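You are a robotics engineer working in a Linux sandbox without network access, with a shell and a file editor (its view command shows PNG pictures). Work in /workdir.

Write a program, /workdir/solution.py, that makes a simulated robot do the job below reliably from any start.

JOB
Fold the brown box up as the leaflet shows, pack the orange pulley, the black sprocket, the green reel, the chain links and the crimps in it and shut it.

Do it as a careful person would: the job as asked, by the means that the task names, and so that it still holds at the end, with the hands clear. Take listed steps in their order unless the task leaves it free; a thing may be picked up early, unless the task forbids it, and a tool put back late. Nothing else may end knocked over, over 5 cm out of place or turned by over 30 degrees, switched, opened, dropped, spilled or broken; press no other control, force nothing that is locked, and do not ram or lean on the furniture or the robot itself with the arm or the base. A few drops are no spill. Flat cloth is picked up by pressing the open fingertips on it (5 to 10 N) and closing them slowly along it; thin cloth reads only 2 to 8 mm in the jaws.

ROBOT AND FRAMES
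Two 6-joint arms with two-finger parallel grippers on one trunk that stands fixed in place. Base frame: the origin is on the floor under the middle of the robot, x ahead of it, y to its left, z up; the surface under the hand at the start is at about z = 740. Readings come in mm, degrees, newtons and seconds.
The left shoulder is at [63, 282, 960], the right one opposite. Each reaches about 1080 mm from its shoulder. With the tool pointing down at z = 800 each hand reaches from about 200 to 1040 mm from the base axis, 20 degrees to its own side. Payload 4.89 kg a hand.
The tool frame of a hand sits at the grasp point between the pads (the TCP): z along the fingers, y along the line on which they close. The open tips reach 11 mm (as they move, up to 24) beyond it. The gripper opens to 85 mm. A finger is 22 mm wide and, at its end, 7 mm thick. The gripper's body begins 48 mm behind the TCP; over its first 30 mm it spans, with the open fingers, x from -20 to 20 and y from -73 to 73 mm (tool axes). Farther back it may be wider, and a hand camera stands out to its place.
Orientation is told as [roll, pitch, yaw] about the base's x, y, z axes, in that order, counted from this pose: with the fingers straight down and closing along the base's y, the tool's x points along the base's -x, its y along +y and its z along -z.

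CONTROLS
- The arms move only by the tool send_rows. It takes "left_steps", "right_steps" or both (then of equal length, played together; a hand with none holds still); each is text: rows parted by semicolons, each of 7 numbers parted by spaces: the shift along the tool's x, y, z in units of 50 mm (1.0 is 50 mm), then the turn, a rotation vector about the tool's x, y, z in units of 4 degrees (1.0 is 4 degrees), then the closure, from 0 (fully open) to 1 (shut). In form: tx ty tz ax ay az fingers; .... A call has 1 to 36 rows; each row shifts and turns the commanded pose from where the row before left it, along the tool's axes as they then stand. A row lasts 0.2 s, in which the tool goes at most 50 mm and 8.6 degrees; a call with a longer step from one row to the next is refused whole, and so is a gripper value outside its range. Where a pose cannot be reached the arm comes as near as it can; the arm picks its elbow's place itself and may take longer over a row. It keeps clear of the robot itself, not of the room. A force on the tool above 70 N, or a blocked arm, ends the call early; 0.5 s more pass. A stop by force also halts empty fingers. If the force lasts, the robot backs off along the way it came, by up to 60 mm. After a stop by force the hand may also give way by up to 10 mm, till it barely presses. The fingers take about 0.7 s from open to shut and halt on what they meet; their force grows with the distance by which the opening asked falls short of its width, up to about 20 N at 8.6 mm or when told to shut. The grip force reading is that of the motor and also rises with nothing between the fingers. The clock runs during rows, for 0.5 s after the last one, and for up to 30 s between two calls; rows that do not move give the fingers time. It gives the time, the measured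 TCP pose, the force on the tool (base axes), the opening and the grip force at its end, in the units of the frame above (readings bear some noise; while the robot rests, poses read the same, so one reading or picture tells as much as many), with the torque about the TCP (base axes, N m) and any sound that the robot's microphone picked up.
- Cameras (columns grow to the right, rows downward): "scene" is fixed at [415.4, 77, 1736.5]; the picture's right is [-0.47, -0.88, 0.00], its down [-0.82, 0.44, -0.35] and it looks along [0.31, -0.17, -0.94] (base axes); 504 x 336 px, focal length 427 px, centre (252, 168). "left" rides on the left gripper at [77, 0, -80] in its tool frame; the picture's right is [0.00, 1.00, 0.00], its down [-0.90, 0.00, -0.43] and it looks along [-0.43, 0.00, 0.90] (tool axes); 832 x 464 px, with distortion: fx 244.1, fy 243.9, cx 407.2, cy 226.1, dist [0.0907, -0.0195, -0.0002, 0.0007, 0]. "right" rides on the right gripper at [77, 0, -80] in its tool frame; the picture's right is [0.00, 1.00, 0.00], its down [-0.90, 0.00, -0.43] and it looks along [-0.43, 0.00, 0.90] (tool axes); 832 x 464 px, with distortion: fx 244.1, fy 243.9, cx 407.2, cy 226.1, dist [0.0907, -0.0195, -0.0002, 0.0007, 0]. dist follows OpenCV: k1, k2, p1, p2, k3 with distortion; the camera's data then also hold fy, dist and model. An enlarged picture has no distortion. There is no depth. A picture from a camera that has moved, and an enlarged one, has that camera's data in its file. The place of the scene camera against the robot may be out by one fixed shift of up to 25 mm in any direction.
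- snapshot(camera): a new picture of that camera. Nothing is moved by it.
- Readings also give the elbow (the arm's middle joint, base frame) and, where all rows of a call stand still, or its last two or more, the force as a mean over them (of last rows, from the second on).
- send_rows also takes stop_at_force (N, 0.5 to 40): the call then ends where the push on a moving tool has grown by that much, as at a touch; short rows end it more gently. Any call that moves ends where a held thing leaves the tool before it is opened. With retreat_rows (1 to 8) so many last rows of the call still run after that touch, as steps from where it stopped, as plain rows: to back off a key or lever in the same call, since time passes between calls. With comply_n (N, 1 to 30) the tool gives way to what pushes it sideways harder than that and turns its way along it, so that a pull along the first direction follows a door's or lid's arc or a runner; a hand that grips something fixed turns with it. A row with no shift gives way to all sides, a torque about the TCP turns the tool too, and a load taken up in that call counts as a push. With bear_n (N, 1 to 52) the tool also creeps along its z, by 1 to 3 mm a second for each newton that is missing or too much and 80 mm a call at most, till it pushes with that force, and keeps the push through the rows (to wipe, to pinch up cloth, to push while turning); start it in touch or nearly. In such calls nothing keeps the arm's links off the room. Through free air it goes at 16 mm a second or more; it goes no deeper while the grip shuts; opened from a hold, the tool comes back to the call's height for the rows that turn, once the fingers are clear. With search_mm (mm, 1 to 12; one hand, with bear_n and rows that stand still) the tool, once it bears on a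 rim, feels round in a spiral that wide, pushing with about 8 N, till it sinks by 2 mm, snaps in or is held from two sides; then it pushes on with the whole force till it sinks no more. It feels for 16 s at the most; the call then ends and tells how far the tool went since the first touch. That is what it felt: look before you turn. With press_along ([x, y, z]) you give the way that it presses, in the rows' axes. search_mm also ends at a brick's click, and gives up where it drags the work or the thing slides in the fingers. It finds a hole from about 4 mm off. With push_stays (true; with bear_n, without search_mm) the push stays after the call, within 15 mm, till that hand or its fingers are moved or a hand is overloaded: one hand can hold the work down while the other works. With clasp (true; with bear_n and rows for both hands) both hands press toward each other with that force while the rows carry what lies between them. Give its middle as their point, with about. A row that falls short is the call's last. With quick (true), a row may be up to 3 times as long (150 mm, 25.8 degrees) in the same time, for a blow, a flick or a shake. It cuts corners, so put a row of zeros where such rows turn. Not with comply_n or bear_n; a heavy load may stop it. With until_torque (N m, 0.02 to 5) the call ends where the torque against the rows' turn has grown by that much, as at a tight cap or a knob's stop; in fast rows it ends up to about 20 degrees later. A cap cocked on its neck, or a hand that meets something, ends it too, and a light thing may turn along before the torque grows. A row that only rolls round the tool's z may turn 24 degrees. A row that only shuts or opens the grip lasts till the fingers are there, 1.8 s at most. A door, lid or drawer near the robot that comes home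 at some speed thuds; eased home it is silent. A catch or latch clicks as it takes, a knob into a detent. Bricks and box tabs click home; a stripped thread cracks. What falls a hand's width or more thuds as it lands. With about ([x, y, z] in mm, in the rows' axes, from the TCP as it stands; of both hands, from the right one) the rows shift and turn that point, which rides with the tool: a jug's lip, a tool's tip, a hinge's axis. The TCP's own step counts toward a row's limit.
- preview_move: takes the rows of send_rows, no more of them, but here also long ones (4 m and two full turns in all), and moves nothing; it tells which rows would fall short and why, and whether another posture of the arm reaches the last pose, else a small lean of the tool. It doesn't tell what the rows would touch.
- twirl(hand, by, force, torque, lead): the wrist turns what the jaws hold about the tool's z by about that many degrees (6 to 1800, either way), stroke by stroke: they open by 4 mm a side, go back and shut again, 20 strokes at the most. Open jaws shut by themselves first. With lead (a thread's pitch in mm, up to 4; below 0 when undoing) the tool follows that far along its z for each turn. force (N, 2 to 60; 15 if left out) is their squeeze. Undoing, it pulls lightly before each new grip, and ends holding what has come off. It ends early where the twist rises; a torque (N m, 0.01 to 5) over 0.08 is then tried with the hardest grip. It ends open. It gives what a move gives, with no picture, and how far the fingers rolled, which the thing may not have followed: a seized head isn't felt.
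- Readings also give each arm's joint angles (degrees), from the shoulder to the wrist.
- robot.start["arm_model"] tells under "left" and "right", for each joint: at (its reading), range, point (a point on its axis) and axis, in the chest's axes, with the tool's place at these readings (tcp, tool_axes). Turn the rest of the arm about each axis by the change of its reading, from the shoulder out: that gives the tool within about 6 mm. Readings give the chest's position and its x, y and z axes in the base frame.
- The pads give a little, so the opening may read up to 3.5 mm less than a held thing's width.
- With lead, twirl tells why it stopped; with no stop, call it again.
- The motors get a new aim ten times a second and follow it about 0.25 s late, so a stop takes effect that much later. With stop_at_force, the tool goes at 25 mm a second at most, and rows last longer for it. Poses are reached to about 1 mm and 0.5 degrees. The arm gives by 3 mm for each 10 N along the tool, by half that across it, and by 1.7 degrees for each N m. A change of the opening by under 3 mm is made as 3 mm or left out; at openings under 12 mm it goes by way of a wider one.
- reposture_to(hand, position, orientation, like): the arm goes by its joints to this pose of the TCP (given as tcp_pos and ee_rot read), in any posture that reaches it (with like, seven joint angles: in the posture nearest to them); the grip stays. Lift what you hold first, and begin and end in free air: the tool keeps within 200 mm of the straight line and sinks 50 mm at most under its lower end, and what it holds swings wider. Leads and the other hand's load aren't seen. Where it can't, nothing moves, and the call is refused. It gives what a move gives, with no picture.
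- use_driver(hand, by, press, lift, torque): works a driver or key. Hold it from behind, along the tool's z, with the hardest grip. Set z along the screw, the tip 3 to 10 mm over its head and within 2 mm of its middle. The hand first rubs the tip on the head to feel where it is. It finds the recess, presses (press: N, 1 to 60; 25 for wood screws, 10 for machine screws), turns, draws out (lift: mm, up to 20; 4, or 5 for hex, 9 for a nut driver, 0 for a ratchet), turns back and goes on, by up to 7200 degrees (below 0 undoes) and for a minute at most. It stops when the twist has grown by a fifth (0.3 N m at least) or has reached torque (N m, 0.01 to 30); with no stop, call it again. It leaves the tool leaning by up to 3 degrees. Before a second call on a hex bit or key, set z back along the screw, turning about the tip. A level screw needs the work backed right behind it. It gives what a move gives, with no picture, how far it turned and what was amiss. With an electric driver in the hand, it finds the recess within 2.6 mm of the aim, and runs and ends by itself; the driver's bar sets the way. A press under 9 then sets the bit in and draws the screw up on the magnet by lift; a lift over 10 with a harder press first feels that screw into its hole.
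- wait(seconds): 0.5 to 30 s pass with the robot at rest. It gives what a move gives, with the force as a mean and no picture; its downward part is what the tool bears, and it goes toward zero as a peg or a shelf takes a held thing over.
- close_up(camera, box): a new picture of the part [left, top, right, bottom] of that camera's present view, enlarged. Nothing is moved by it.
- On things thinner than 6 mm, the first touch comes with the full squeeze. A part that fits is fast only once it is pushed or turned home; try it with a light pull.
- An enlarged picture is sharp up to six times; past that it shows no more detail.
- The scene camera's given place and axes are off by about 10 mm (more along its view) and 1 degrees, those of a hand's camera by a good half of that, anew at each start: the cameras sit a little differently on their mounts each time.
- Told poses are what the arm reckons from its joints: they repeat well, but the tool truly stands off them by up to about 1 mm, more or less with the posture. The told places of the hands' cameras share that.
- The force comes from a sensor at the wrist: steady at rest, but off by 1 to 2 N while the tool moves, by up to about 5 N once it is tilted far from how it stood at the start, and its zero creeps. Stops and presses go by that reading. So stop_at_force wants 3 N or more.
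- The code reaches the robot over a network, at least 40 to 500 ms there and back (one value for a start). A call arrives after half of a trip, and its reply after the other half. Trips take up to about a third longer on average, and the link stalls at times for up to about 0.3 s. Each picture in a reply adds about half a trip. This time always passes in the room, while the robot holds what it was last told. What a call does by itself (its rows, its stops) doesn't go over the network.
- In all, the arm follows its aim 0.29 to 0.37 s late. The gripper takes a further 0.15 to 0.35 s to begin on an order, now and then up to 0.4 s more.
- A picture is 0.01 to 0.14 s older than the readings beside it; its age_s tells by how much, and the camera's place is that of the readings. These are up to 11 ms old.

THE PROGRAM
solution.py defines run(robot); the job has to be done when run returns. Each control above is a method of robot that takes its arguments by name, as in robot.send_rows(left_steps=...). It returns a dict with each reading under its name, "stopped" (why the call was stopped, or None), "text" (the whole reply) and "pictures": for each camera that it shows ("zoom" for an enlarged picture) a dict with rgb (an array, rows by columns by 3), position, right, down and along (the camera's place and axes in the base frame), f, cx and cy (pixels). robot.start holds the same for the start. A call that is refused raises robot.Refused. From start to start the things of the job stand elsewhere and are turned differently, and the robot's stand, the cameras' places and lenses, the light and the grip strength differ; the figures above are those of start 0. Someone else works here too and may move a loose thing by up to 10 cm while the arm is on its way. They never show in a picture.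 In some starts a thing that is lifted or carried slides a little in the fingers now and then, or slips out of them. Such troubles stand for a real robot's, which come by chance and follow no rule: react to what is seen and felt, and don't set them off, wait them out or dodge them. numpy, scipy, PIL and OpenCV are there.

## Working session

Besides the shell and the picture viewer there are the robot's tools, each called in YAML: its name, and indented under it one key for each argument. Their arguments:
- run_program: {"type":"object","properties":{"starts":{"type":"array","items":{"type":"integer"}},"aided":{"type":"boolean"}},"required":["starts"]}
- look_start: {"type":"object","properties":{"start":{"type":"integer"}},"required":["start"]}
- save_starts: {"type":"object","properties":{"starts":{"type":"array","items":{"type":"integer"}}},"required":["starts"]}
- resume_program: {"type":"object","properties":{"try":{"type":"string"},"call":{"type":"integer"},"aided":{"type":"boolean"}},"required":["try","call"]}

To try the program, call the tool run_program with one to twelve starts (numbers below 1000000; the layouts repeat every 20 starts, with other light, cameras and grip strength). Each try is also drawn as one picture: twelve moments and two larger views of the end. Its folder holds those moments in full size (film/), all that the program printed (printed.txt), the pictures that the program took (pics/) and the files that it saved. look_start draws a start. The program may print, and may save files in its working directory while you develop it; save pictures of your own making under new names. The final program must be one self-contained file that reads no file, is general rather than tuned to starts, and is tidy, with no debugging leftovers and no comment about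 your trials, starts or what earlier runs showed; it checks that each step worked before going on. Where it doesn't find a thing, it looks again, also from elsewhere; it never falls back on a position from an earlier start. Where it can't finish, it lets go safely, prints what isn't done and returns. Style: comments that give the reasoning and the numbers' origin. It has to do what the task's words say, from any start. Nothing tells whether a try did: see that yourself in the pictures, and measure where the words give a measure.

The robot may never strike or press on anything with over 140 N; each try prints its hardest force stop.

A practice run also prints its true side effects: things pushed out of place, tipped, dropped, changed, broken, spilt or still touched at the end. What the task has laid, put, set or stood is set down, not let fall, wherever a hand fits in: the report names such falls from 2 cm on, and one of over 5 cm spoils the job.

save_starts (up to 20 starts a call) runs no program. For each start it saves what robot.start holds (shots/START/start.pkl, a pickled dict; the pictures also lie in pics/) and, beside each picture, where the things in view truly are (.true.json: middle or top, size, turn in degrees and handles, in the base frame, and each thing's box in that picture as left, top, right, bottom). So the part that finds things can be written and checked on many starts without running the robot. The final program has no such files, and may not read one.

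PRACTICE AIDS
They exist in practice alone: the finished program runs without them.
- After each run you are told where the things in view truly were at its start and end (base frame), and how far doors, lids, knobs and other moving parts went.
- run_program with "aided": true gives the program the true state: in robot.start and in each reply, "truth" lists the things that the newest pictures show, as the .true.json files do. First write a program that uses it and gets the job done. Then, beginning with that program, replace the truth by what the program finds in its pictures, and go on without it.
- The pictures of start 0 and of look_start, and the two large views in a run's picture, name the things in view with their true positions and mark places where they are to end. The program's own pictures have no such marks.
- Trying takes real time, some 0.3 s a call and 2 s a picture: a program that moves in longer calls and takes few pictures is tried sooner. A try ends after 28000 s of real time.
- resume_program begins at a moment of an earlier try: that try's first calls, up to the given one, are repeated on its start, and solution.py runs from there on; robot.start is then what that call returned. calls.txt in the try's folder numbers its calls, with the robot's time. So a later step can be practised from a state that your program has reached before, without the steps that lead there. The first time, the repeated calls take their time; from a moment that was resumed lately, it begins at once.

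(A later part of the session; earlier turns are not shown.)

View /workdir/runs/080_start217/film.png

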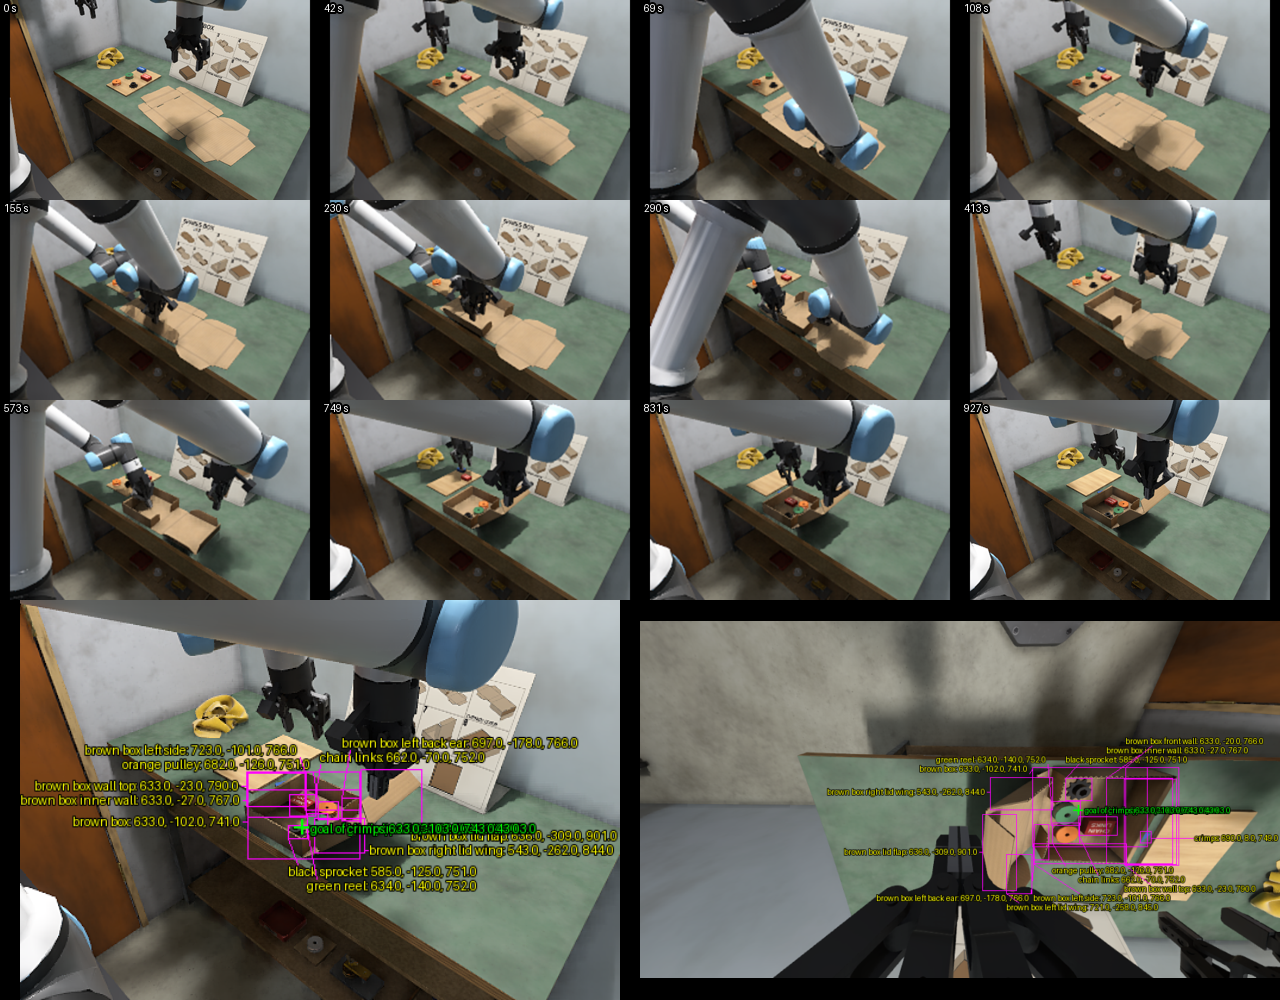

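```bash
cd /workdir && sed -n 1,400p src/e_job.py
```

```text
# ---------------------------------------------------------------- the job

# From here a hand's camera sees the box's back half, its lid and its front half.
BACK_VIEW = Pose((0, -120, 160), tool(90), 0)
LID_VIEW = Pose((0, -290, 150), tool(90), 0)
FRONT_VIEW = Pose((0, 130, 150), tool(-90, 15, 90), 0)


class Edge:
    """A flap that lies flat, as the shut fingers meet it.

    The fingers close along the flap, so that the back of one finger faces its edge. A place is
    given by that finger's outer corner: how far out from the crease, and how high.
    """

    def __init__(self, crease, azimuth, length, spin):
        self.crease = np.array([*crease, 0.0])
        self.outward = heading(azimuth)
        self.length = length
        self.axes = tool(spin)

    def at(self, out, z):
        return Pose(self.crease + self.outward * (out + FINGER_THICKNESS) + UP * z, self.axes, 0)


def straddle(inner, outer):
    """The pose that has the two finger tips at these places (v, z) over the box's middle line."""
    (v, z), (apart, lower) = np.add(inner, outer) / 2, np.subtract(outer, inner) * (1, -1)
    return Pose((0, v, z), tool(0, np.degrees(np.arctan2(lower, apart)), 90), np.hypot(apart, lower))


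class Job:
    def __init__(self, robot):
        self.robot = robot
        self.hands = Hands(robot)
        self.mounts = {LEFT: np.zeros(6), RIGHT: np.zeros(6)}
        self.angles = {}            # creases as last seen or expected
        self.doubts = {}            # how far, in degrees, the loose ones may be off
        self.sightings = {}         # the parts, where they were last seen
        self.handicaps = {name: part.handicaps() for name, part in PARTS.items()}
        self.table_edge = self.board = None

    # ------------------------------------------------------------ looking

    def view(self, hand):
        return View(hand, self.robot.snapshot(camera=hand)['pictures'][hand], self.mounts[hand])

    def expect(self, name, angle, doubt=None):
        self.angles[name] = angle
        self.doubts.pop(name, None)
        if doubt:
            self.doubts[name] = doubt

    def locate(self, hand, crease=None):
        """Finds the box in a new picture, near its last place or else farther off.

        The crease that is named may stand at any angle.
        """
        view, frame, angles = self.view(hand), self.hands.frame, dict(self.angles)
        if crease:
            angles[crease] = search_crease(view, frame, angles, crease, self.board)
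        fit = Fit([view], frame, angles, self.doubts)
        if not fit.sound():
            fit = Fit([view], search_box(view, frame, angles, 120, 40), angles, self.doubts)
        if fit.sound():
            self.hands.frame, self.angles = fit.frame, fit.angles
        return fit

    def look(self, hand, *path, crease=None):
        """Goes to the last of these poses and finds the box from there, or else from nearby."""
        self.hands.go(hand, *path)
        away = np.array([0, -40 if hand == RIGHT else 40, 0])
        for offset in (None, UP * 60, away - [50, 0, 0], [50, 0, 0] - away):
            if offset is not None:
                self.hands.shift(hand, offset)
            fit = self.locate(hand, crease)
            if fit.sound():
                return fit
        raise Stuck('the box cannot be made out')

    def gauge(self, name, expected, hand, *path):
        """Looks at what angle a crease has come to rest."""
        self.expect(name, expected, 10)
        self.look(hand, *path, crease=name)
        return self.angles[name]

    def find_blank(self):
        """Looks over the table from high up till the flat blank shows."""
        hands = self.hands
        hands.frame = TABLE
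        hands.go(LEFT, Pose((560, 260, 290), tool(), 85))
        for x, y in ((640, -230), (540, -230), (720, -330), (640, -80)):
            hands.go(RIGHT, Pose((x, y, 290), tool(), 85))
            view = self.view(RIGHT)
            fit = Fit([view], search_box(view, Frame(x + 60, y + 60, 0), {}, 220, 45), {}, {}, {RIGHT: np.zeros(6)})
            if fit.agrees():
                hands.frame = fit.frame
                return view
        raise Stuck('the flat box cannot be found')

    def survey(self):
        """Finds the blank, the table's edge and the board, and measures how the cameras are mounted.

        The blank serves as the target: only the true mounts make its outline agree between
        views with the hand spun and leant in different ways.
        """
        hands = self.hands
        stations = {
            RIGHT: [Pose((-10, -68, 210), tool()), Pose((0, -140, 190), tool(80)),
                    Pose((-30, -100, 120), tool(0, 25, 180)), Pose((0, -40, 190), tool(-80))],
            LEFT: [Pose((-70, 90, 210), tool(0, 15, 135)), Pose((-50, 90, 190), tool(-70, 15, 135)),
                   Pose((-50, 110, 120), tool(0, 25, 170)), Pose((-50, 60, 190), tool(60, 30, 100))]}
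        for _ in range(3):
            views = [self.find_blank()]
            for hand, poses in stations.items():
                for pose in poses:
                    hands.go(hand, pose)
                    views.append(self.view(hand))
                self.park(hand)
            fit = Fit(views, hands.frame, {}, {}, self.mounts)
            if fit.sound():         # it is not if the blank was moved meanwhile
                self.mounts, hands.frame = fit.mounts, fit.frame
                self.table_edge, self.board = map_table(views, fit.frame)
                if self.board:
                    return
        raise Stuck('the views of the table do not agree')

    def park(self, hand):
        side = 1 if hand == LEFT else -1
        self.hands.go(hand, Pose((-120, 260 * side, 220), tool()))

    # ------------------------------------------------------------ holding and shifting the box

    def drag(self, offset, grip_v):
        """Shifts the box over the table under the right hand's open finger tips."""
        hands = self.hands
        way = np.append(offset, 0) @ hands.frame.axes
        hands.go(RIGHT, Pose((0, grip_v, 70), tool(), 85))
        if not hands.move(RIGHT, Pose((0, grip_v, 6)), step=10, stop_at_force=6):
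            # 10 N is enough for the tips to hold the card; it builds up in ten rows that stand still.
            # The card trails the tips by about 3 mm.
            hands.move(RIGHT, *[Pose()] * 10, Pose(way * (1 + 3 / np.linalg.norm(way)) + (0, grip_v, 6)),
                       step=10, bear_n=10)
            hands.frame = Frame(*hands.frame.pose + (*offset, 0))
        hands.let_up(RIGHT, 40)

    def swing(self, angle):
        """Turns the box by a push on the edge of a wing; card pressed from above would not turn.

        Pushed there, the blank turns about its centre of percussion, near the front crease.
        """
        hands, s = self.hands, -np.sign(angle)
        edge = Edge((s * WING_U, -220), 90 - 90 * s, WING_HEIGHT, 90)
        hands.go(RIGHT, edge.at(edge.length + 12, 60))
        ground = max(0.0, self.feel_table(RIGHT, edge)) + 0.5
        pivot, touch = np.array([0, 80, 0]), edge.at(edge.length, ground)
        turns = [turn(UP, a) for a in np.linspace(0, angle, 6)]
        hands.move(RIGHT, *[Pose(pivot + rotation @ (touch.tip - pivot), rotation @ touch.axes) for rotation in turns],
                   step=5)
        hands.frame = Frame(*hands.frame.to_base(pivot - turns[-1] @ pivot)[:2], hands.frame.pose[2] + angle)
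        hands.go(RIGHT, edge.at(edge.length + 12, ground + 2), edge.at(edge.length + 12, 70), step=15)

    def slide_to(self, x, y, grip_v):
        """Brings the middle of the base to (x, y), with the box square to the table's edge."""
        for _ in range(10):
            self.look(RIGHT, Pose((-10, grip_v, 200), tool(), 85))
            offset, yaw = (x, y) - self.hands.frame.pose[:2], self.hands.frame.pose[2]
            if np.linalg.norm(offset) > (7 if abs(yaw) < 2.5 else 35):
                self.drag(offset, grip_v)
            elif abs(yaw) >= 2.5:
                self.swing(-np.clip(yaw, -25, 25))
            else:
                return
        raise Stuck('the box does not slide to the working place')

    def hold_down(self, hand, v, axes, viewpoint):
        """Pins the box to the table with one hand's shut fingers; the other hand then finds it anew.

        Lifting a flap by its edge pushes the box along with up to 20 N, so this takes 48 N.
        """
        hands, other = self.hands, RIGHT if hand == LEFT else LEFT
        z = CARD + corner_drop(axes)
        for _ in range(3):
            hands.go(hand, Pose((0, v, z + 70), axes, 0))
            self.look(other, viewpoint)
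            hands.go(hand, Pose((0, v, z + 70), axes))
            if not hands.move(hand, Pose((0, v, z + 2)), step=10, stop_at_force=6):
                hands.bear(hand, 48)
                self.look(other, viewpoint)
                if np.hypot(*(hands.pose(hand).tip[:2] - (0, v))) < 10:
                    return
            hands.let_up(hand, 50)
        raise Stuck('the box cannot be held down')

    def pin_at(self, place, grip_v, hold_v, lean, viewpoint):
        """Slides the box to a place and has the left hand hold it there; again, if it is moved in between."""
        hands, axes = self.hands, tool(0, lean, 90)
        for _ in range(3):
            self.slide_to(*place, grip_v)
            hands.go(RIGHT, viewpoint)
            hands.go(LEFT, Pose((0, max(-60, hold_v + 58), 125), axes, 0))
            self.hold_down(LEFT, hold_v, axes, viewpoint)
            if np.linalg.norm(hands.frame.pose[:2] - place) < 20 and abs(hands.frame.pose[2]) < 8:
                return
            hands.let_up(LEFT, 100)
            self.park(LEFT)
        raise Stuck('the box does not stay at the working place')

    # ------------------------------------------------------------ folding a flap that lies flat

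    def feel_table(self, hand, edge):
        """Sets the finger down outside the edge; gives the height at which it stands.

        Beyond the table's edge it meets nothing and ends a little under the card, which suits.
        """
        out = edge.length + 9
        self.hands.go(hand, edge.at(out, 25), edge.at(out, 6), step=25)
        self.hands.move(hand, edge.at(out, -3), step=2, stop_at_force=4)
        return self.hands.pose(hand).tip[2]

    def lift_edge(self, hand, edge, overlap):
        """Presses the finger against the edge and takes it up by friction, through 48 degrees.

        The edge then stays some 10 mm up, where the finger gets a safe hold of it.
        `overlap` is how far the finger is sent into the edge; the arm gives by 1 mm for each
        2 N. If the edge slips off, it has mostly risen a little and is easier to catch.
        """
        hands, length = self.hands, edge.length
        ground = self.feel_table(hand, edge)
        for _ in range(4):
            hands.move(hand, edge.at(length + 9, ground), edge.at(length - overlap, ground), step=3)
            if hands.force(hand) @ edge.outward < 3:        # it is up already
                return ground + 1
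            hands.move(hand, *[edge.at(length * cosd(a) - overlap * min(1, 1.5 - a / 60),
                                       ground + length * sind(a) * (1 - 0.15 * (a / 48) ** 3))
                               for a in np.arange(2.4, 48.1, 2.4)], step=5)
            lifted = hands.force(hand) @ edge.outward > 2.5
            hands.go(hand, edge.at(length + 9, hands.aimed(hand).tip[2]), edge.at(length + 9, ground + 1), step=10)
            if lifted:
                return ground + 1
            overlap += 1.5
        raise Stuck('a flap cannot be lifted off the table')

    def crease(self, edge, angle):
        """Folds a flap well past upright with the right hand: card springs back by two fifths."""
        hands, length = self.hands, edge.length
        radius = length - 10
        ground = self.lift_edge(RIGHT, edge, 9 if edge.outward[0] < -0.5 else 10)
        # The tip keeps 10 mm under the edge, which rides on the finger's knuckle till the flap is steep.
        path = [edge.at(length * cosd(a) + np.interp(a, (45, 75), (-6, CARD / 2)),
                        np.clip(length * sind(a) - 10, ground, radius)) for a in range(15, 81, 5)]
        path += [edge.at(radius * cosd(a) + CARD / 2 * sind(a), radius * sind(a) + CARD / 2 * (1 - cosd(a)))
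                 for a in [*range(90, angle - 4, 10), angle]]
        hands.move(RIGHT, *path, step=7)
        hands.wait(8)               # the longer it is held, the less it springs back
        hands.go(RIGHT, edge.at(-12, radius), edge.at(-4, length + 12), edge.at(0, length + 40), step=10)

    def fold_up(self, name, edge, angle, viewpoint):
        for _ in range(3):
            self.hands.go(RIGHT, edge.at(edge.length + 9, 90))
            self.crease(edge, angle)
            expected = 0.62 * angle - 10
            if self.gauge(name, expected, RIGHT, viewpoint) > expected - 12:
                return
        raise Stuck('the %s does not fold' % name)

    # ------------------------------------------------------------ the leaflet's steps

    def fold_sides(self):
        """Leaflet 2: the left hand holds the base, the right one folds the sides up.

        At the working place both hands reach all round the blank. The near flaps overhang the table
        by 25 to 37 mm, so a finger gets under their edges, and 35 mm are left toward the board.
        """
        self.pin_at((self.table_edge + 95, self.board.near_y - 220), -35, 22, 37, BACK_VIEW)
        for name, s in SIDES.items():
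            self.fold_up(name + ' side', Edge((s * SIDE_U, -20), 90 - 90 * s, SIDE_HEIGHT, 90), 150, BACK_VIEW)

    def fold_ear(self, hand, s, end, axes, squeeze):
        """Folds an ear of the side at sign s; `end` is +1 for the front and -1 for the back.

        The shut fingers sweep it in by 75 degrees, 30 mm from its crease. One finger then carries
        on while the other goes round outside the side, and ear and side are pinched together to
        an opening of `squeeze`: a push alone would only fold the side open again.
        """
        hands, radius = self.hands, 30

        def at(u, v, width=0, z=18):
            """u: the inner finger's pad; v: the fingers' edge toward the box's middle."""
            return Pose((s * (u + width / 2), end * (v + FINGER_WIDTH / 2), z), axes, width)

        hands.go(hand, at(132, EAR_V + radius, z=85), at(132, EAR_V + radius), step=25)
        hands.move(hand, *[at(SIDE_U + 9 - radius * sind(a), EAR_V + radius * cosd(a) + CARD / 2 * sind(a))
                           for a in range(-15, 76, 15)], step=7)
        u, v = SIDE_U - radius, EAR_V + CARD / 2 + radius * cosd(75)
        path = [at(u, v, 8), at(u, v, 116 - u)]
        for a in range(90, 151, 15):
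            u = SIDE_U - radius * sind(a) + CARD / 2 * cosd(a)
            path.append(at(u, EAR_V + radius * cosd(a) + CARD / 2 * sind(a), 116 - u - max(0, a - 105) / 3))
        hands.move(hand, *path, step=7)
        v = EAR_V - radius - 8
        hands.move(hand, *[at(SIDE_U - 1 - squeeze / 2, v, squeeze)] * 4, step=4)
        hands.go(hand, at(70, v, 42), at(70, v, 42, z=85), step=12)

    def fold_ears(self, hand, end, axes, squeeze, viewpoint):
        for name, s in reversed(SIDES.items()):
            ear = name + (' front ear' if end > 0 else ' back ear')
            for _ in range(2):
                self.fold_ear(hand, s, end, axes, squeeze)
                if self.gauge(ear, 92, hand, viewpoint) > 60:
                    break
            else:
                raise Stuck('the %s does not fold' % ear)

    def fold_back_ears(self):
        """Leaflet 3. These are pinched tight, so that they stay in and the back wall can stand."""
        self.fold_ears(RIGHT, -1, tool(90), 7, BACK_VIEW)

    def fold_front_ears(self):
        """Leaflet 3, with the hands' parts swapped. These must stay square to end up in the roll."""
        hands = self.hands
        hands.let_up(LEFT, 12)
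        hands.go(LEFT, Pose((0, 90, 100)), Pose((0, 170, 130), tool(0, 20, 90)), FRONT_VIEW)
        hands.go(RIGHT, Pose((0, -130, 150), tool()), Pose((0, -90, 120), tool(0, 37, 270), 0))
        self.hold_down(RIGHT, -30, tool(0, 37, 270), FRONT_VIEW)
        self.fold_ears(LEFT, 1, tool(-90, 20, 90), 16, FRONT_VIEW)

    def stand_sides(self):
        """Folding the ears leaves the sides leaning out, which lifts the ears' ends into the inner wall's way.

        Pushed upright once more, a side stays 8 degrees steeper.
        """
        touch = SIDE_U + CARD / 2 + KNUCKLE
        for s in SIDES.values():
            path = [(24, 90), (24, 35), (-2, 35), (-2, 35), (12, 35), (12, 90)]
            self.hands.go(LEFT, *[Pose((s * (touch + u), 45, z), tool(-90, 20, 90), 0) for u, z in path], step=12)

    def raise_front_wall(self):
        """Lifts the front wall off the table, by the edge of the inner wall."""
        hands = self.hands
        self.stand_sides()
        hands.go(LEFT, Pose((0, 200, 100), tool(), 0))
        inner = Edge((0, RIDGE_V + 3), 90, INNER_END - RIDGE_V - 3, 0)
        both = Edge((0, WALL_V), 90, INNER_END - WALL_V, 0)
        # A push on the edge bends the outermost crease first. That leaves the edge 14 mm up.
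        ground = self.lift_edge(LEFT, inner, 9)
        length = both.length - 7
        hands.move(LEFT, both.at(length, ground), step=3)
        hands.move(LEFT, *[both.at((length - a / 12) * cosd(a + 5), ground + (length - a / 5) * sind(a))
                           for a in np.arange(1.5, 60.1, 1.5)], step=5)
        hands.move(LEFT, both.at(15, 70), both.at(0, 67), step=6)

    def roll_inner_wall(self):
        """Stands the front wall up and folds the inner wall down against it; False if that jams on the ears."""
        hands = self.hands
        # One finger keeps the inner wall sloping, clear of the ears, which it would drag along.
        # The other opens past the front wall, dips and pushes that upright.
        v = hands.pose(LEFT).tip[1]
        hands.move(LEFT, *[straddle((v, 67), (v + width, 67)) for width in range(8, 57, 8)], step=6)
        hands.move(LEFT, straddle((87, 64), (131, 30)), step=5, swing=4)
        hands.move(LEFT, straddle((80, 66), (108, 35)), straddle((68, 70), (95, 40)), straddle((55, 70), (83, 42)),
                   step=4, swing=4)
        # Sinking folds the inner wall down. The jaws shut only once they are past its edge:
        # pressed from above, its tabs would jam on the base.
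        for inner, outer in (((53, 55), (83.5, 41)), ((51, 40), (85, 36)), ((50, 28), (85, 28)), ((50, 17), (85, 17)),
                             ((50, 7), (85, 7)), ((62, 7), (84.5, 7)), ((68, 8), (83.5, 8)), ((74, 9), (83, 9))):
            hands.move(LEFT, straddle(inner, outer), step=4, swing=4)
            if hands.force(LEFT)[2] > 35 or hands.opening(LEFT) > hands.width[LEFT] + 15:
                return False
        hands.move(LEFT, *[Pose(width=0)] * 5)
        return 6 < hands.opening(LEFT) < 14     # the roll is 9 mm thick

    def seat_tabs(self):
        """Presses on the ridge while the left hand pinches the roll; True once both tabs have clicked."""
        hands, v = self.hands, WALL_V - 3.2
        # The left hand leans aside and keeps its hold, to make room for the right one.
        hands.move(LEFT, Pose((0, v, 12), width=17), Pose((-30, v, 14), tool(0, 25, 180)), Pose((-30, v, 13), width=12),
                   step=5, swing=3)
        hands.let_up(RIGHT, 12)
        hands.go(RIGHT, Pose((10, -60, 90)), Pose((90, -40, 110), tool(90, 10, 0)), Pose((55, v - 1, 90)),
                 Pose((55, v - 1, 64)))
        hands.move(RIGHT, Pose((55, v - 1, 45)), step=2, stop_at_force=4)
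        # The tabs bear on the base and drop in as the pinch sweeps them over their slots.
        for force in (20, 30, 40, 48):
            if hands.clicks < 2:
                hands.bear(RIGHT, force)
            for width in (0, 14):
                if hands.clicks < 2:
                    hands.move(LEFT, *[Pose(width=width)] * 5)
        hands.move(LEFT, *[Pose(width=30)] * 3)
        hands.let_up(RIGHT, 40)
        hands.go(RIGHT, Pose((55, -60, 140)), Pose((0, -130, 150), tool()))
        return hands.clicks >= 2

    def fold_front_wall(self):
        """Leaflet 4 and 5: the wall goes up, over the ears and down, till its two tabs click into the base.

        A try that fails has softened the creases for the next.
```

```bash
cd /workdir && sed -n 400,767p src/e_job.py; cat src/g_run.py
```

```text
        A try that fails has softened the creases for the next.
        """
        hands = self.hands
        for _ in range(3):
            hands.clicks = 0
            self.raise_front_wall()
            rolled = self.roll_inner_wall()
            if rolled and self.seat_tabs():
                break
            hands.aim[LEFT] = hands.tcp(LEFT)
            hands.move(LEFT, *[Pose(width=60)] * 3)
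            hands.go(LEFT, Pose((0, 85, 110), tool()), step=15)
            # Let go, the walls stand about so.
            for name, angle, doubt in (('front wall', 50, 8), ('ridge', 40, 20), ('inner wall', 50, 25)):
                self.expect(name, angle, doubt)
            if rolled:
                hands.go(RIGHT, Pose((0, -90, 120), tool(0, 37, 270), 0))
                self.hold_down(RIGHT, -30, tool(0, 37, 270), FRONT_VIEW)
        else:
            raise Stuck('the front wall does not roll and click home')
        for name, angle in (('front wall', 89.5), ('ridge', 82), ('inner wall', 97)):
            self.expect(name, angle)
        for name in SIDES:
            self.expect(name + ' side', 89)
            self.expect(name + ' front ear', 90)
        hands.go(LEFT, Pose((-30, WALL_V - 3.2, 110)), step=15)
        self.park(LEFT)

    def fold_lid_flaps(self):
        """Leaflet 6. The box first slides toward the board, so that the left hand reaches the lid."""
        self.pin_at((self.table_edge + 100, self.board.near_y - 150), -205, -200, 42, LID_VIEW)
        # Only friction keeps the lid shut. The near wing is folded less, to press on its side;
        # the far one has to stay upright, to pass inside its side by itself.
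        for (name, s), angle in zip(SIDES.items(), (120, 157)):
            self.fold_up(name + ' wing', Edge((s * WING_U, -235), 90 - 90 * s, WING_HEIGHT, 90), angle, LID_VIEW)
        self.fold_up('flap', Edge((0, FLAP_V), 270, FLAP_HEIGHT, 0), 150, LID_VIEW)

    @staticmethod
    def behind_lid(wall, lid, gap=0.0, width=0.0, dip=0.0):
        """The right hand with a finger on the lid's outside, with the creases at these angles.

        It touches 32 mm from the lid's end; until the lid is as steep as the fingers, the end
        rides on their side instead. The second finger is `dip` mm lower, beside the near wing.
        """
        def direction(angle):
            return np.array([0, -cosd(angle), sind(angle)])

        axes = tool(90, 30, 270)
        end = (np.array([-31, -WALL_V, CARD / 2]) + (-LID_V - WALL_V) * direction(wall)
               + (LID_V - FLAP_V) * direction(wall + lid))
        slope = max(60, wall + lid)
        out = direction(slope - 90)
        finger = end - 32 * direction(slope) + out * (CARD / 2 + gap + FINGER_WIDTH / 2 * abs(axes[:, 0] @ out))
        if dip:
            axes = axes @ turn([1, 0, 0], np.degrees(np.arcsin(dip / width)))
        return Pose(finger + axes[:, 1] * width / 2, axes, width)

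    def raise_back_wall(self):
        """Leaflet 7: the left hand holds the base, the right one stands the back wall and lid up."""
        hands = self.hands
        hands.let_up(LEFT, 30)
        hands.go(LEFT, Pose((0, -150, 130)), Pose((0, 30, 130), tool(-90, 30, 90)))
        self.hold_down(LEFT, 5, tool(-90, 30, 90), LID_VIEW)
        hinge = np.array([0, -WALL_V, CARD / 2])

        def on_wing(angle, width, back=0.0):
            swung = turn([-1, 0, 0], angle)
            axes = swung @ tool(90, 30, 270)
            return Pose(hinge + swung @ ([WING_U, -215, 15] - hinge) - axes[:, 2] * back, axes, width)

        # No finger gets under the lid as it lies. Swung up to 60 degrees by a wing, it stays at 23.
        hands.go(RIGHT, on_wing(0, 30, 80), on_wing(0, 30), step=20)
        hands.move(RIGHT, *[on_wing(0, 0)] * 3)
        hands.move(RIGHT, *[on_wing(a, 0) for a in range(3, 61, 3)], step=10)
        hands.wait(3)
        hands.move(RIGHT, *[on_wing(a, 0) for a in range(57, 26, -3)], step=20)
        hands.go(RIGHT, *[on_wing(27, 30)] * 2, on_wing(27, 30, 70), step=20)
        self.expect('back wall', 23, 10)
        self.look(RIGHT, Pose((0, -300, 230), tool(90), 0))
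        start = self.behind_lid(self.angles['back wall'], 0, 20)
        hands.go(RIGHT, Pose(start.tip + [0, -25, 100], start.axes), Pose(start.tip + [0, -15, 0]), start, step=25)
        hands.move(RIGHT, *[self.behind_lid(*a) for a in ((25, 0), (35, 5), (50, 10), (65, 15), (75, 20), (85, 24))],
                   step=8)
        hands.wait(4)
        hands.go(RIGHT, *[self.behind_lid(*a) for a in ((65, 15), (50, 5), (35, 0), (35, 0, 25))], step=15)
        self.expect('back wall', 43, 10)
        self.expect('lid', 4, 6)
        hands.let_up(LEFT, 70)
        self.look(LEFT, FRONT_VIEW)

    # ------------------------------------------------------------ packing

    def in_box(self, point):
        return bool((abs(self.hands.frame.from_base(point)[:2]) < (SIDE_U, WALL_V)).all())

    def see_parts(self, view, inside=False):
        """Notes the parts that a view shows inside or else outside the box; gives their names."""
        def ground(point):
            if self.in_box(point) == inside and point[0] > self.table_edge:
                return TABLE_Z + (CARD if inside else Board.HEIGHT * self.board.carries(point))
            return None

        pose = self.hands.pose(view.hand)
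        corners = [pose.tip + pose.axes @ (FINGER_WIDTH / 2, s * pose.width / 2, 0) for s in (-1, 1)]
        field = open_field(view, self.hands.frame.to_base(corners))
        seen = {name: find_part(view, field, part, ground, self.handicaps[name]) for name, part in PARTS.items()}
        seen = {name: found for name, found in seen.items() if found}
        self.sightings.update(seen)
        return set(seen)

    def check_box(self, expected):
        """Gives the names of the parts in the box; looks from more sides if an expected one does not show.

        The camera stands over a wall each time, so that no wall hides anything.
        """
        seen = set()
        for tip, spin in (((15, 0, 150), 0), ((0, -22, 150), -75), ((35, 25, 115), 10)):
            fit = self.look(LEFT, Pose(tip, leaning(spin)))
            seen |= self.see_parts(fit.outlines[0].view, inside=True)
            if expected <= seen:
                break
        return seen

    def seek(self, name, first=0):
        """Looks for a part over the board, and all round the board and the box; True if it shows."""
        hands = self.hands
        board = hands.frame.from_base(self.board.frame.origin)
        stations = [(board + (-30, 0, 200), 0), (board + (-110, -50, 200), 0), (board + (20, -110, 200), -20),
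                    (board + (40, 110, 200), 0), ((70, 60, 230), -45), ((-50, -30, 250), -70)]
        for tip, spin in stations[first:] + stations[:first]:
            hands.go(LEFT, Pose(tip, leaning(spin), 60))
            if name in self.see_parts(self.view(LEFT)):
                return True
        return False

    def surroundings(self, name):
        """Points on the box's upright edges, and point sets of the other parts, in the box's frame."""
        card = np.vstack([PANELS[panel].edge @ rotation.T + shift
                          for panel, (rotation, shift) in folded(self.angles).items()])
        others = [self.hands.frame.from_base(s.placed()) for other, s in self.sightings.items() if other != name]
        return card[card[:, 2] > 10], others

    def choose_slot(self, name, way, lean):
        """Where to set a part down that is held along `way`: its own slot, or the nearest with room.

        Gives what speaks against that place, in mm of detour, and the hand's pose.
        """
        shape, (card, others) = self.sightings[name].shape, self.surroundings(name)
        others = [points for points in others if margin(points) > -40]
        obstacles = np.vstack([card[card[:, 1] > LID_V], *others])
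        offsets = np.mgrid[-100:101:4, -80:81:4].reshape(2, -1).T
        best = (np.inf, None)
        for spin in range(-90, 46, 15):
            feet = np.c_[offsets + PARTS[name].slot, np.full(len(offsets), CARD)]
            outlines = Sighting(shape, (0, 0, 0), spin + 90 - way).placed() + feet[:, None]
            room = np.min([margin(outlines) + 2] + [gap(outlines, points) for points in others], axis=0)
            feet, room = feet[room > 2], room[room > 2]
            opening = shape.width(way) + 8
            room = np.minimum(room, room_for_hand(feet + UP * shape.grip, leaning(spin, lean), opening, obstacles))
            costs = np.linalg.norm(feet[:, :2] - PARTS[name].slot, axis=1) + cramp(room) + abs(spin + 20) / 30
            if len(costs) and costs.min() < best[0]:
                best = costs.min(), Pose(feet[costs.argmin()] + UP * shape.grip, leaning(spin, lean))
        return best

    def choose_grip(self, name, favourite):
        """How to take a part, with room for the hand there and in the box, and near a favourite spin.

        Gives the hand's pose, the part's own azimuth that the jaws close along and the lean, or None.
        """
        hands, sighting = self.hands, self.sightings[name]
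        card, others = self.surroundings(name)
        shape, tip = sighting.shape, hands.frame.from_base(sighting.foot + UP * sighting.shape.grip)
        for lean in (15, 30):       # leaning more, the arm reaches 60 mm farther
            grips, slots = [], {}
            for way in shape.ways:
                spin = wrap(sighting.yaw - hands.frame.pose[2] + way - 70, 180) - 20
                grip = Pose(tip, leaning(spin, lean), shape.width(way) + SPARE_OPENING)
                room = room_for_hand(tip[None], grip.axes, grip.width, np.vstack([card, *others]))[0]
                kind = round(shape.width(way))
                if kind not in slots:
                    slots[kind] = self.choose_slot(name, way, lean)[0]
                # A narrow grip leaves more choice in the box for the parts that follow.
                grips.append((cramp(room) + slots[kind] + grip.width / 2 + abs(spin - favourite) / 20, way, grip))
            for cost, way, grip in sorted(grips, key=lambda grip: grip[0]):
                if np.isfinite(cost) and hands.reaches(LEFT, aloft(grip), grip):
                    return grip, way, lean
        return None

    def approach(self, name, spin):
        """Brings the hand over a part and looks again, since it may have been moved meanwhile.

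        Gives the grip as choose_grip does. Over a part in the box, the walls would be in the camera's way.
        """
        hands = self.hands
        for _ in range(4):
            choice = self.choose_grip(name, spin)
            if not choice:
                break
            here, there = hands.aimed(LEFT), aloft(choice[0])
            hands.go(LEFT, there)
            settled = np.linalg.norm(here.tip - there.tip) < 8 and angle_between(here, there) < 20
            if settled or self.in_box(self.sightings[name].foot):
                return choice
            if name not in self.see_parts(self.view(LEFT)):
                break
        return None

    def grasp(self, grip):
        """Goes down round a part and shuts the jaws; True if they hold it."""
        hands = self.hands
        if hands.move(LEFT, grip, step=5, stop_at_force=5):
            if hands.pose(LEFT).tip[2] > grip.tip[2] + 7:       # on top of something
                return False
            hands.shift(LEFT, UP * 2)
        hands.move(LEFT, *[Pose(width=0)] * 6)
        return hands.holding(LEFT)

    def let_go(self):
        self.hands.release(LEFT)
        self.hands.go(LEFT, aloft(self.hands.aimed(LEFT)), step=15)

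    def lower(self, place):
        """Lowers the held part till it touches; True if that is about at the place's height."""
        hands = self.hands
        hands.go(LEFT, Pose(aloft(place).tip, place.axes), step=20, swing=6)
        if not hands.move(LEFT, Pose(place.tip + UP * 8), step=5, stop_at_force=5, carrying=True):
            hands.move(LEFT, Pose(place.tip - UP * 3), step=1.5, stop_at_force=4, carrying=True)
        # It may have slid a little in the fingers; much higher, it is on a wall or another part.
        return hands.holding(LEFT) and hands.pose(LEFT).tip[2] < place.tip[2] + 12

    def carry(self, name, grip, way, lean):
        """Brings the held part into the box; True if it came to stand on the base.

        Else it has slipped, or is back where it came from.
        """
        hands, frame = self.hands, self.hands.frame
        if hands.move(LEFT, Pose(aloft(grip).tip), step=12, carrying=True):
            return False
        for _ in range(3):
            slot = self.choose_slot(name, way, lean)[1]
            if not slot or hands.move(LEFT, aloft(slot), step=20, swing=6, carrying=True):
                break
            self.look(LEFT)
            if hands.holding(LEFT) and self.lower(slot):
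                return True
            hands.go(LEFT, aloft(slot), step=15)
            if not hands.holding(LEFT):
                break
            self.check_box(set())
        if hands.holding(LEFT):
            tip, axes = frame.to_base(grip.tip), frame.axes @ grip.axes
            self.lower(Pose(hands.frame.from_base(tip), hands.frame.axes.T @ axes))
        return False

    def transfer(self, name, spin):
        """One try at taking a part into the box with the left hand; True if it was set down there."""
        choice, placed = self.approach(name, spin), False
        if choice:
            if self.grasp(choice[0]):
                placed = self.carry(name, *choice)
            else:                   # perhaps it lies another way up than it seemed to
                self.handicaps[name][PARTS[name].shapes.index(self.sightings[name].shape)] += 1
            self.let_go()
        return placed

    def lies_clear(self, name):
        """False if a part that was set down in the box shows where the lid's wings or flap will come."""
        return (name not in self.check_box({name})
                or margin(self.hands.frame.from_base(self.sightings[name].placed())) > 0)

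    def pack_part(self, name):
        """Takes a part into the box. If it slips or was moved, it is sought and taken again.

        The hand comes with another spin each time, since glare may hide the part from one side.
        """
        for attempt, spin in enumerate((-10, 20, -40, 45, -10, -70)):
            if attempt and name in self.check_box({name}) or self.seek(name, attempt):
                if self.transfer(name, spin) and self.lies_clear(name):
                    return
            else:                   # it may lie askew: from now on, a lump of its colour will do
                self.handicaps[name][-1] = 2.5
        if name not in self.check_box({name}):
            raise Stuck('the %s cannot be packed' % name)

    def pack(self):
        """Packs the parts in the order of the task, and then counts them."""
        self.park(RIGHT)
        for name in PARTS:
            self.pack_part(name)
        # One that was felt to land in the box and shows nowhere outside is hidden by the others.
        for name in set(PARTS) - self.check_box(set(PARTS)):
            if self.seek(name):
                self.pack_part(name)

    # ------------------------------------------------------------ shutting

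    def tuck_wings(self):
        """Stands the back wall up and brings the lid down till both wings are inside; False if it jams."""
        hands = self.hands
        hands.move(RIGHT, *[self.behind_lid(*a) for a in ((35, 0), (50, 5), (65, 10), (80, 15), (88, 26))], step=8)
        # The second finger opens past the near wing, dips and pushes it in.
        hands.move(RIGHT, *[self.behind_lid(88, 26, 0, *finger) for finger in ((85, 0), (85, 25), (60, 25))],
                   step=5, swing=4)
        jammed = hands.move(RIGHT, *[self.behind_lid(90, lid, 0, 60, 25) for lid in (36, 44, 52, 60)],
                            step=4, stop_at_force=12)
        if not jammed:              # it rises over the lid's edge before it shuts, or it would push the box along
            fingers = (75, 25), (75, -12), (35, -6), (0, 0)
            hands.move(RIGHT, *[self.behind_lid(90, 60, 0, *finger) for finger in fingers], step=5, swing=4)
        return not jammed

    def bring_lid_down(self):
        """One try at shutting the lid. The sweep begins behind it, however far it has sprung back."""
        hands = self.hands
        self.look(LEFT, FRONT_VIEW)
        start = self.behind_lid(35, 0, 20)
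        hands.go(RIGHT, Pose(start.tip + [0, -25, 100], start.axes, 0), start, step=25)
        # The left fingers hold the box by the ridge. Their slanting side reaches 5 mm past it
        # and funnels the flap inside.
        ridge = np.array([10, WALL_V - 2, RIDGE_Z])
        hands.go(LEFT, Pose(ridge + UP * 40, tool(-90, 15, 90), 0), Pose(ridge + UP * 7))
        hands.move(LEFT, Pose(ridge - UP * 4), step=2, stop_at_force=4)
        hands.bear(LEFT, 20)
        free = self.tuck_wings() and not hands.move(RIGHT, *[self.behind_lid(90, lid) for lid in (68, 75, 82)],
                                                    step=4, stop_at_force=12)
        hands.let_up(LEFT, 0)
        hands.go(LEFT, Pose((10, 150, 100)))
        if free:
            hands.move(RIGHT, *[self.behind_lid(90, lid) for lid in (90, 96)], step=3, stop_at_force=12)
            hands.wait(10)
        hands.shift(RIGHT, [0, -20, 100], step=15)
        self.park(RIGHT)

    def lid_is_shut(self):
        """Looks from the side. A lid that springs back does so within seconds."""
        angles, doubts = dict(self.angles), dict(self.doubts)
        self.hands.wait(10)
        self.expect('back wall', 90, 5)
        for name in ('near wing', 'far wing', 'flap'):
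            self.expect(name, 88)
        with suppress(Stuck):
            if self.gauge('lid', 90, LEFT, Pose((-60, 20, 140), leaning(0))) > 86:
                return True
        self.angles, self.doubts = angles, doubts
        self.expect('lid', 38, 15)
        return False

    def shut_lid(self):
        """Leaflet 8."""
        for _ in range(3):
            self.bring_lid_down()
            if self.lid_is_shut():
                return
        raise Stuck('the lid does not stay shut')

    def withdraw(self):
        """Sets down what a hand still holds, lets go and lifts both hands clear."""
        hands = self.hands
        for hand in (LEFT, RIGHT):
            with suppress(Stuck, self.robot.Refused):
                hands.aim[hand] = hands.tcp(hand)
                if hands.holding(hand):
                    hands.move(hand, Pose([*hands.pose(hand).tip[:2], 3]), step=3, stop_at_force=4, carrying=True)
                    hands.release(hand)
                hands.let_up(hand, max(0.0, 160 - hands.pose(hand).tip[2]))

    def steps(self):
        return [self.survey, self.fold_sides, self.fold_back_ears, self.fold_front_ears, self.fold_front_wall,
                self.fold_lid_flaps, self.raise_back_wall, self.pack, self.shut_lid]


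def run(robot):
    job = Job(robot)
    steps = job.steps()
    try:
        while steps:
            steps[0]()
            steps.pop(0)
    except (Stuck, robot.Refused) as trouble:
        print('Stopped: %s. Not done: %s.' % (trouble, ', '.join(s.__name__.replace('_', ' ') for s in steps)))
    else:
        print('The box is folded, packed and shut.')
    finally:
        job.withdraw()
```

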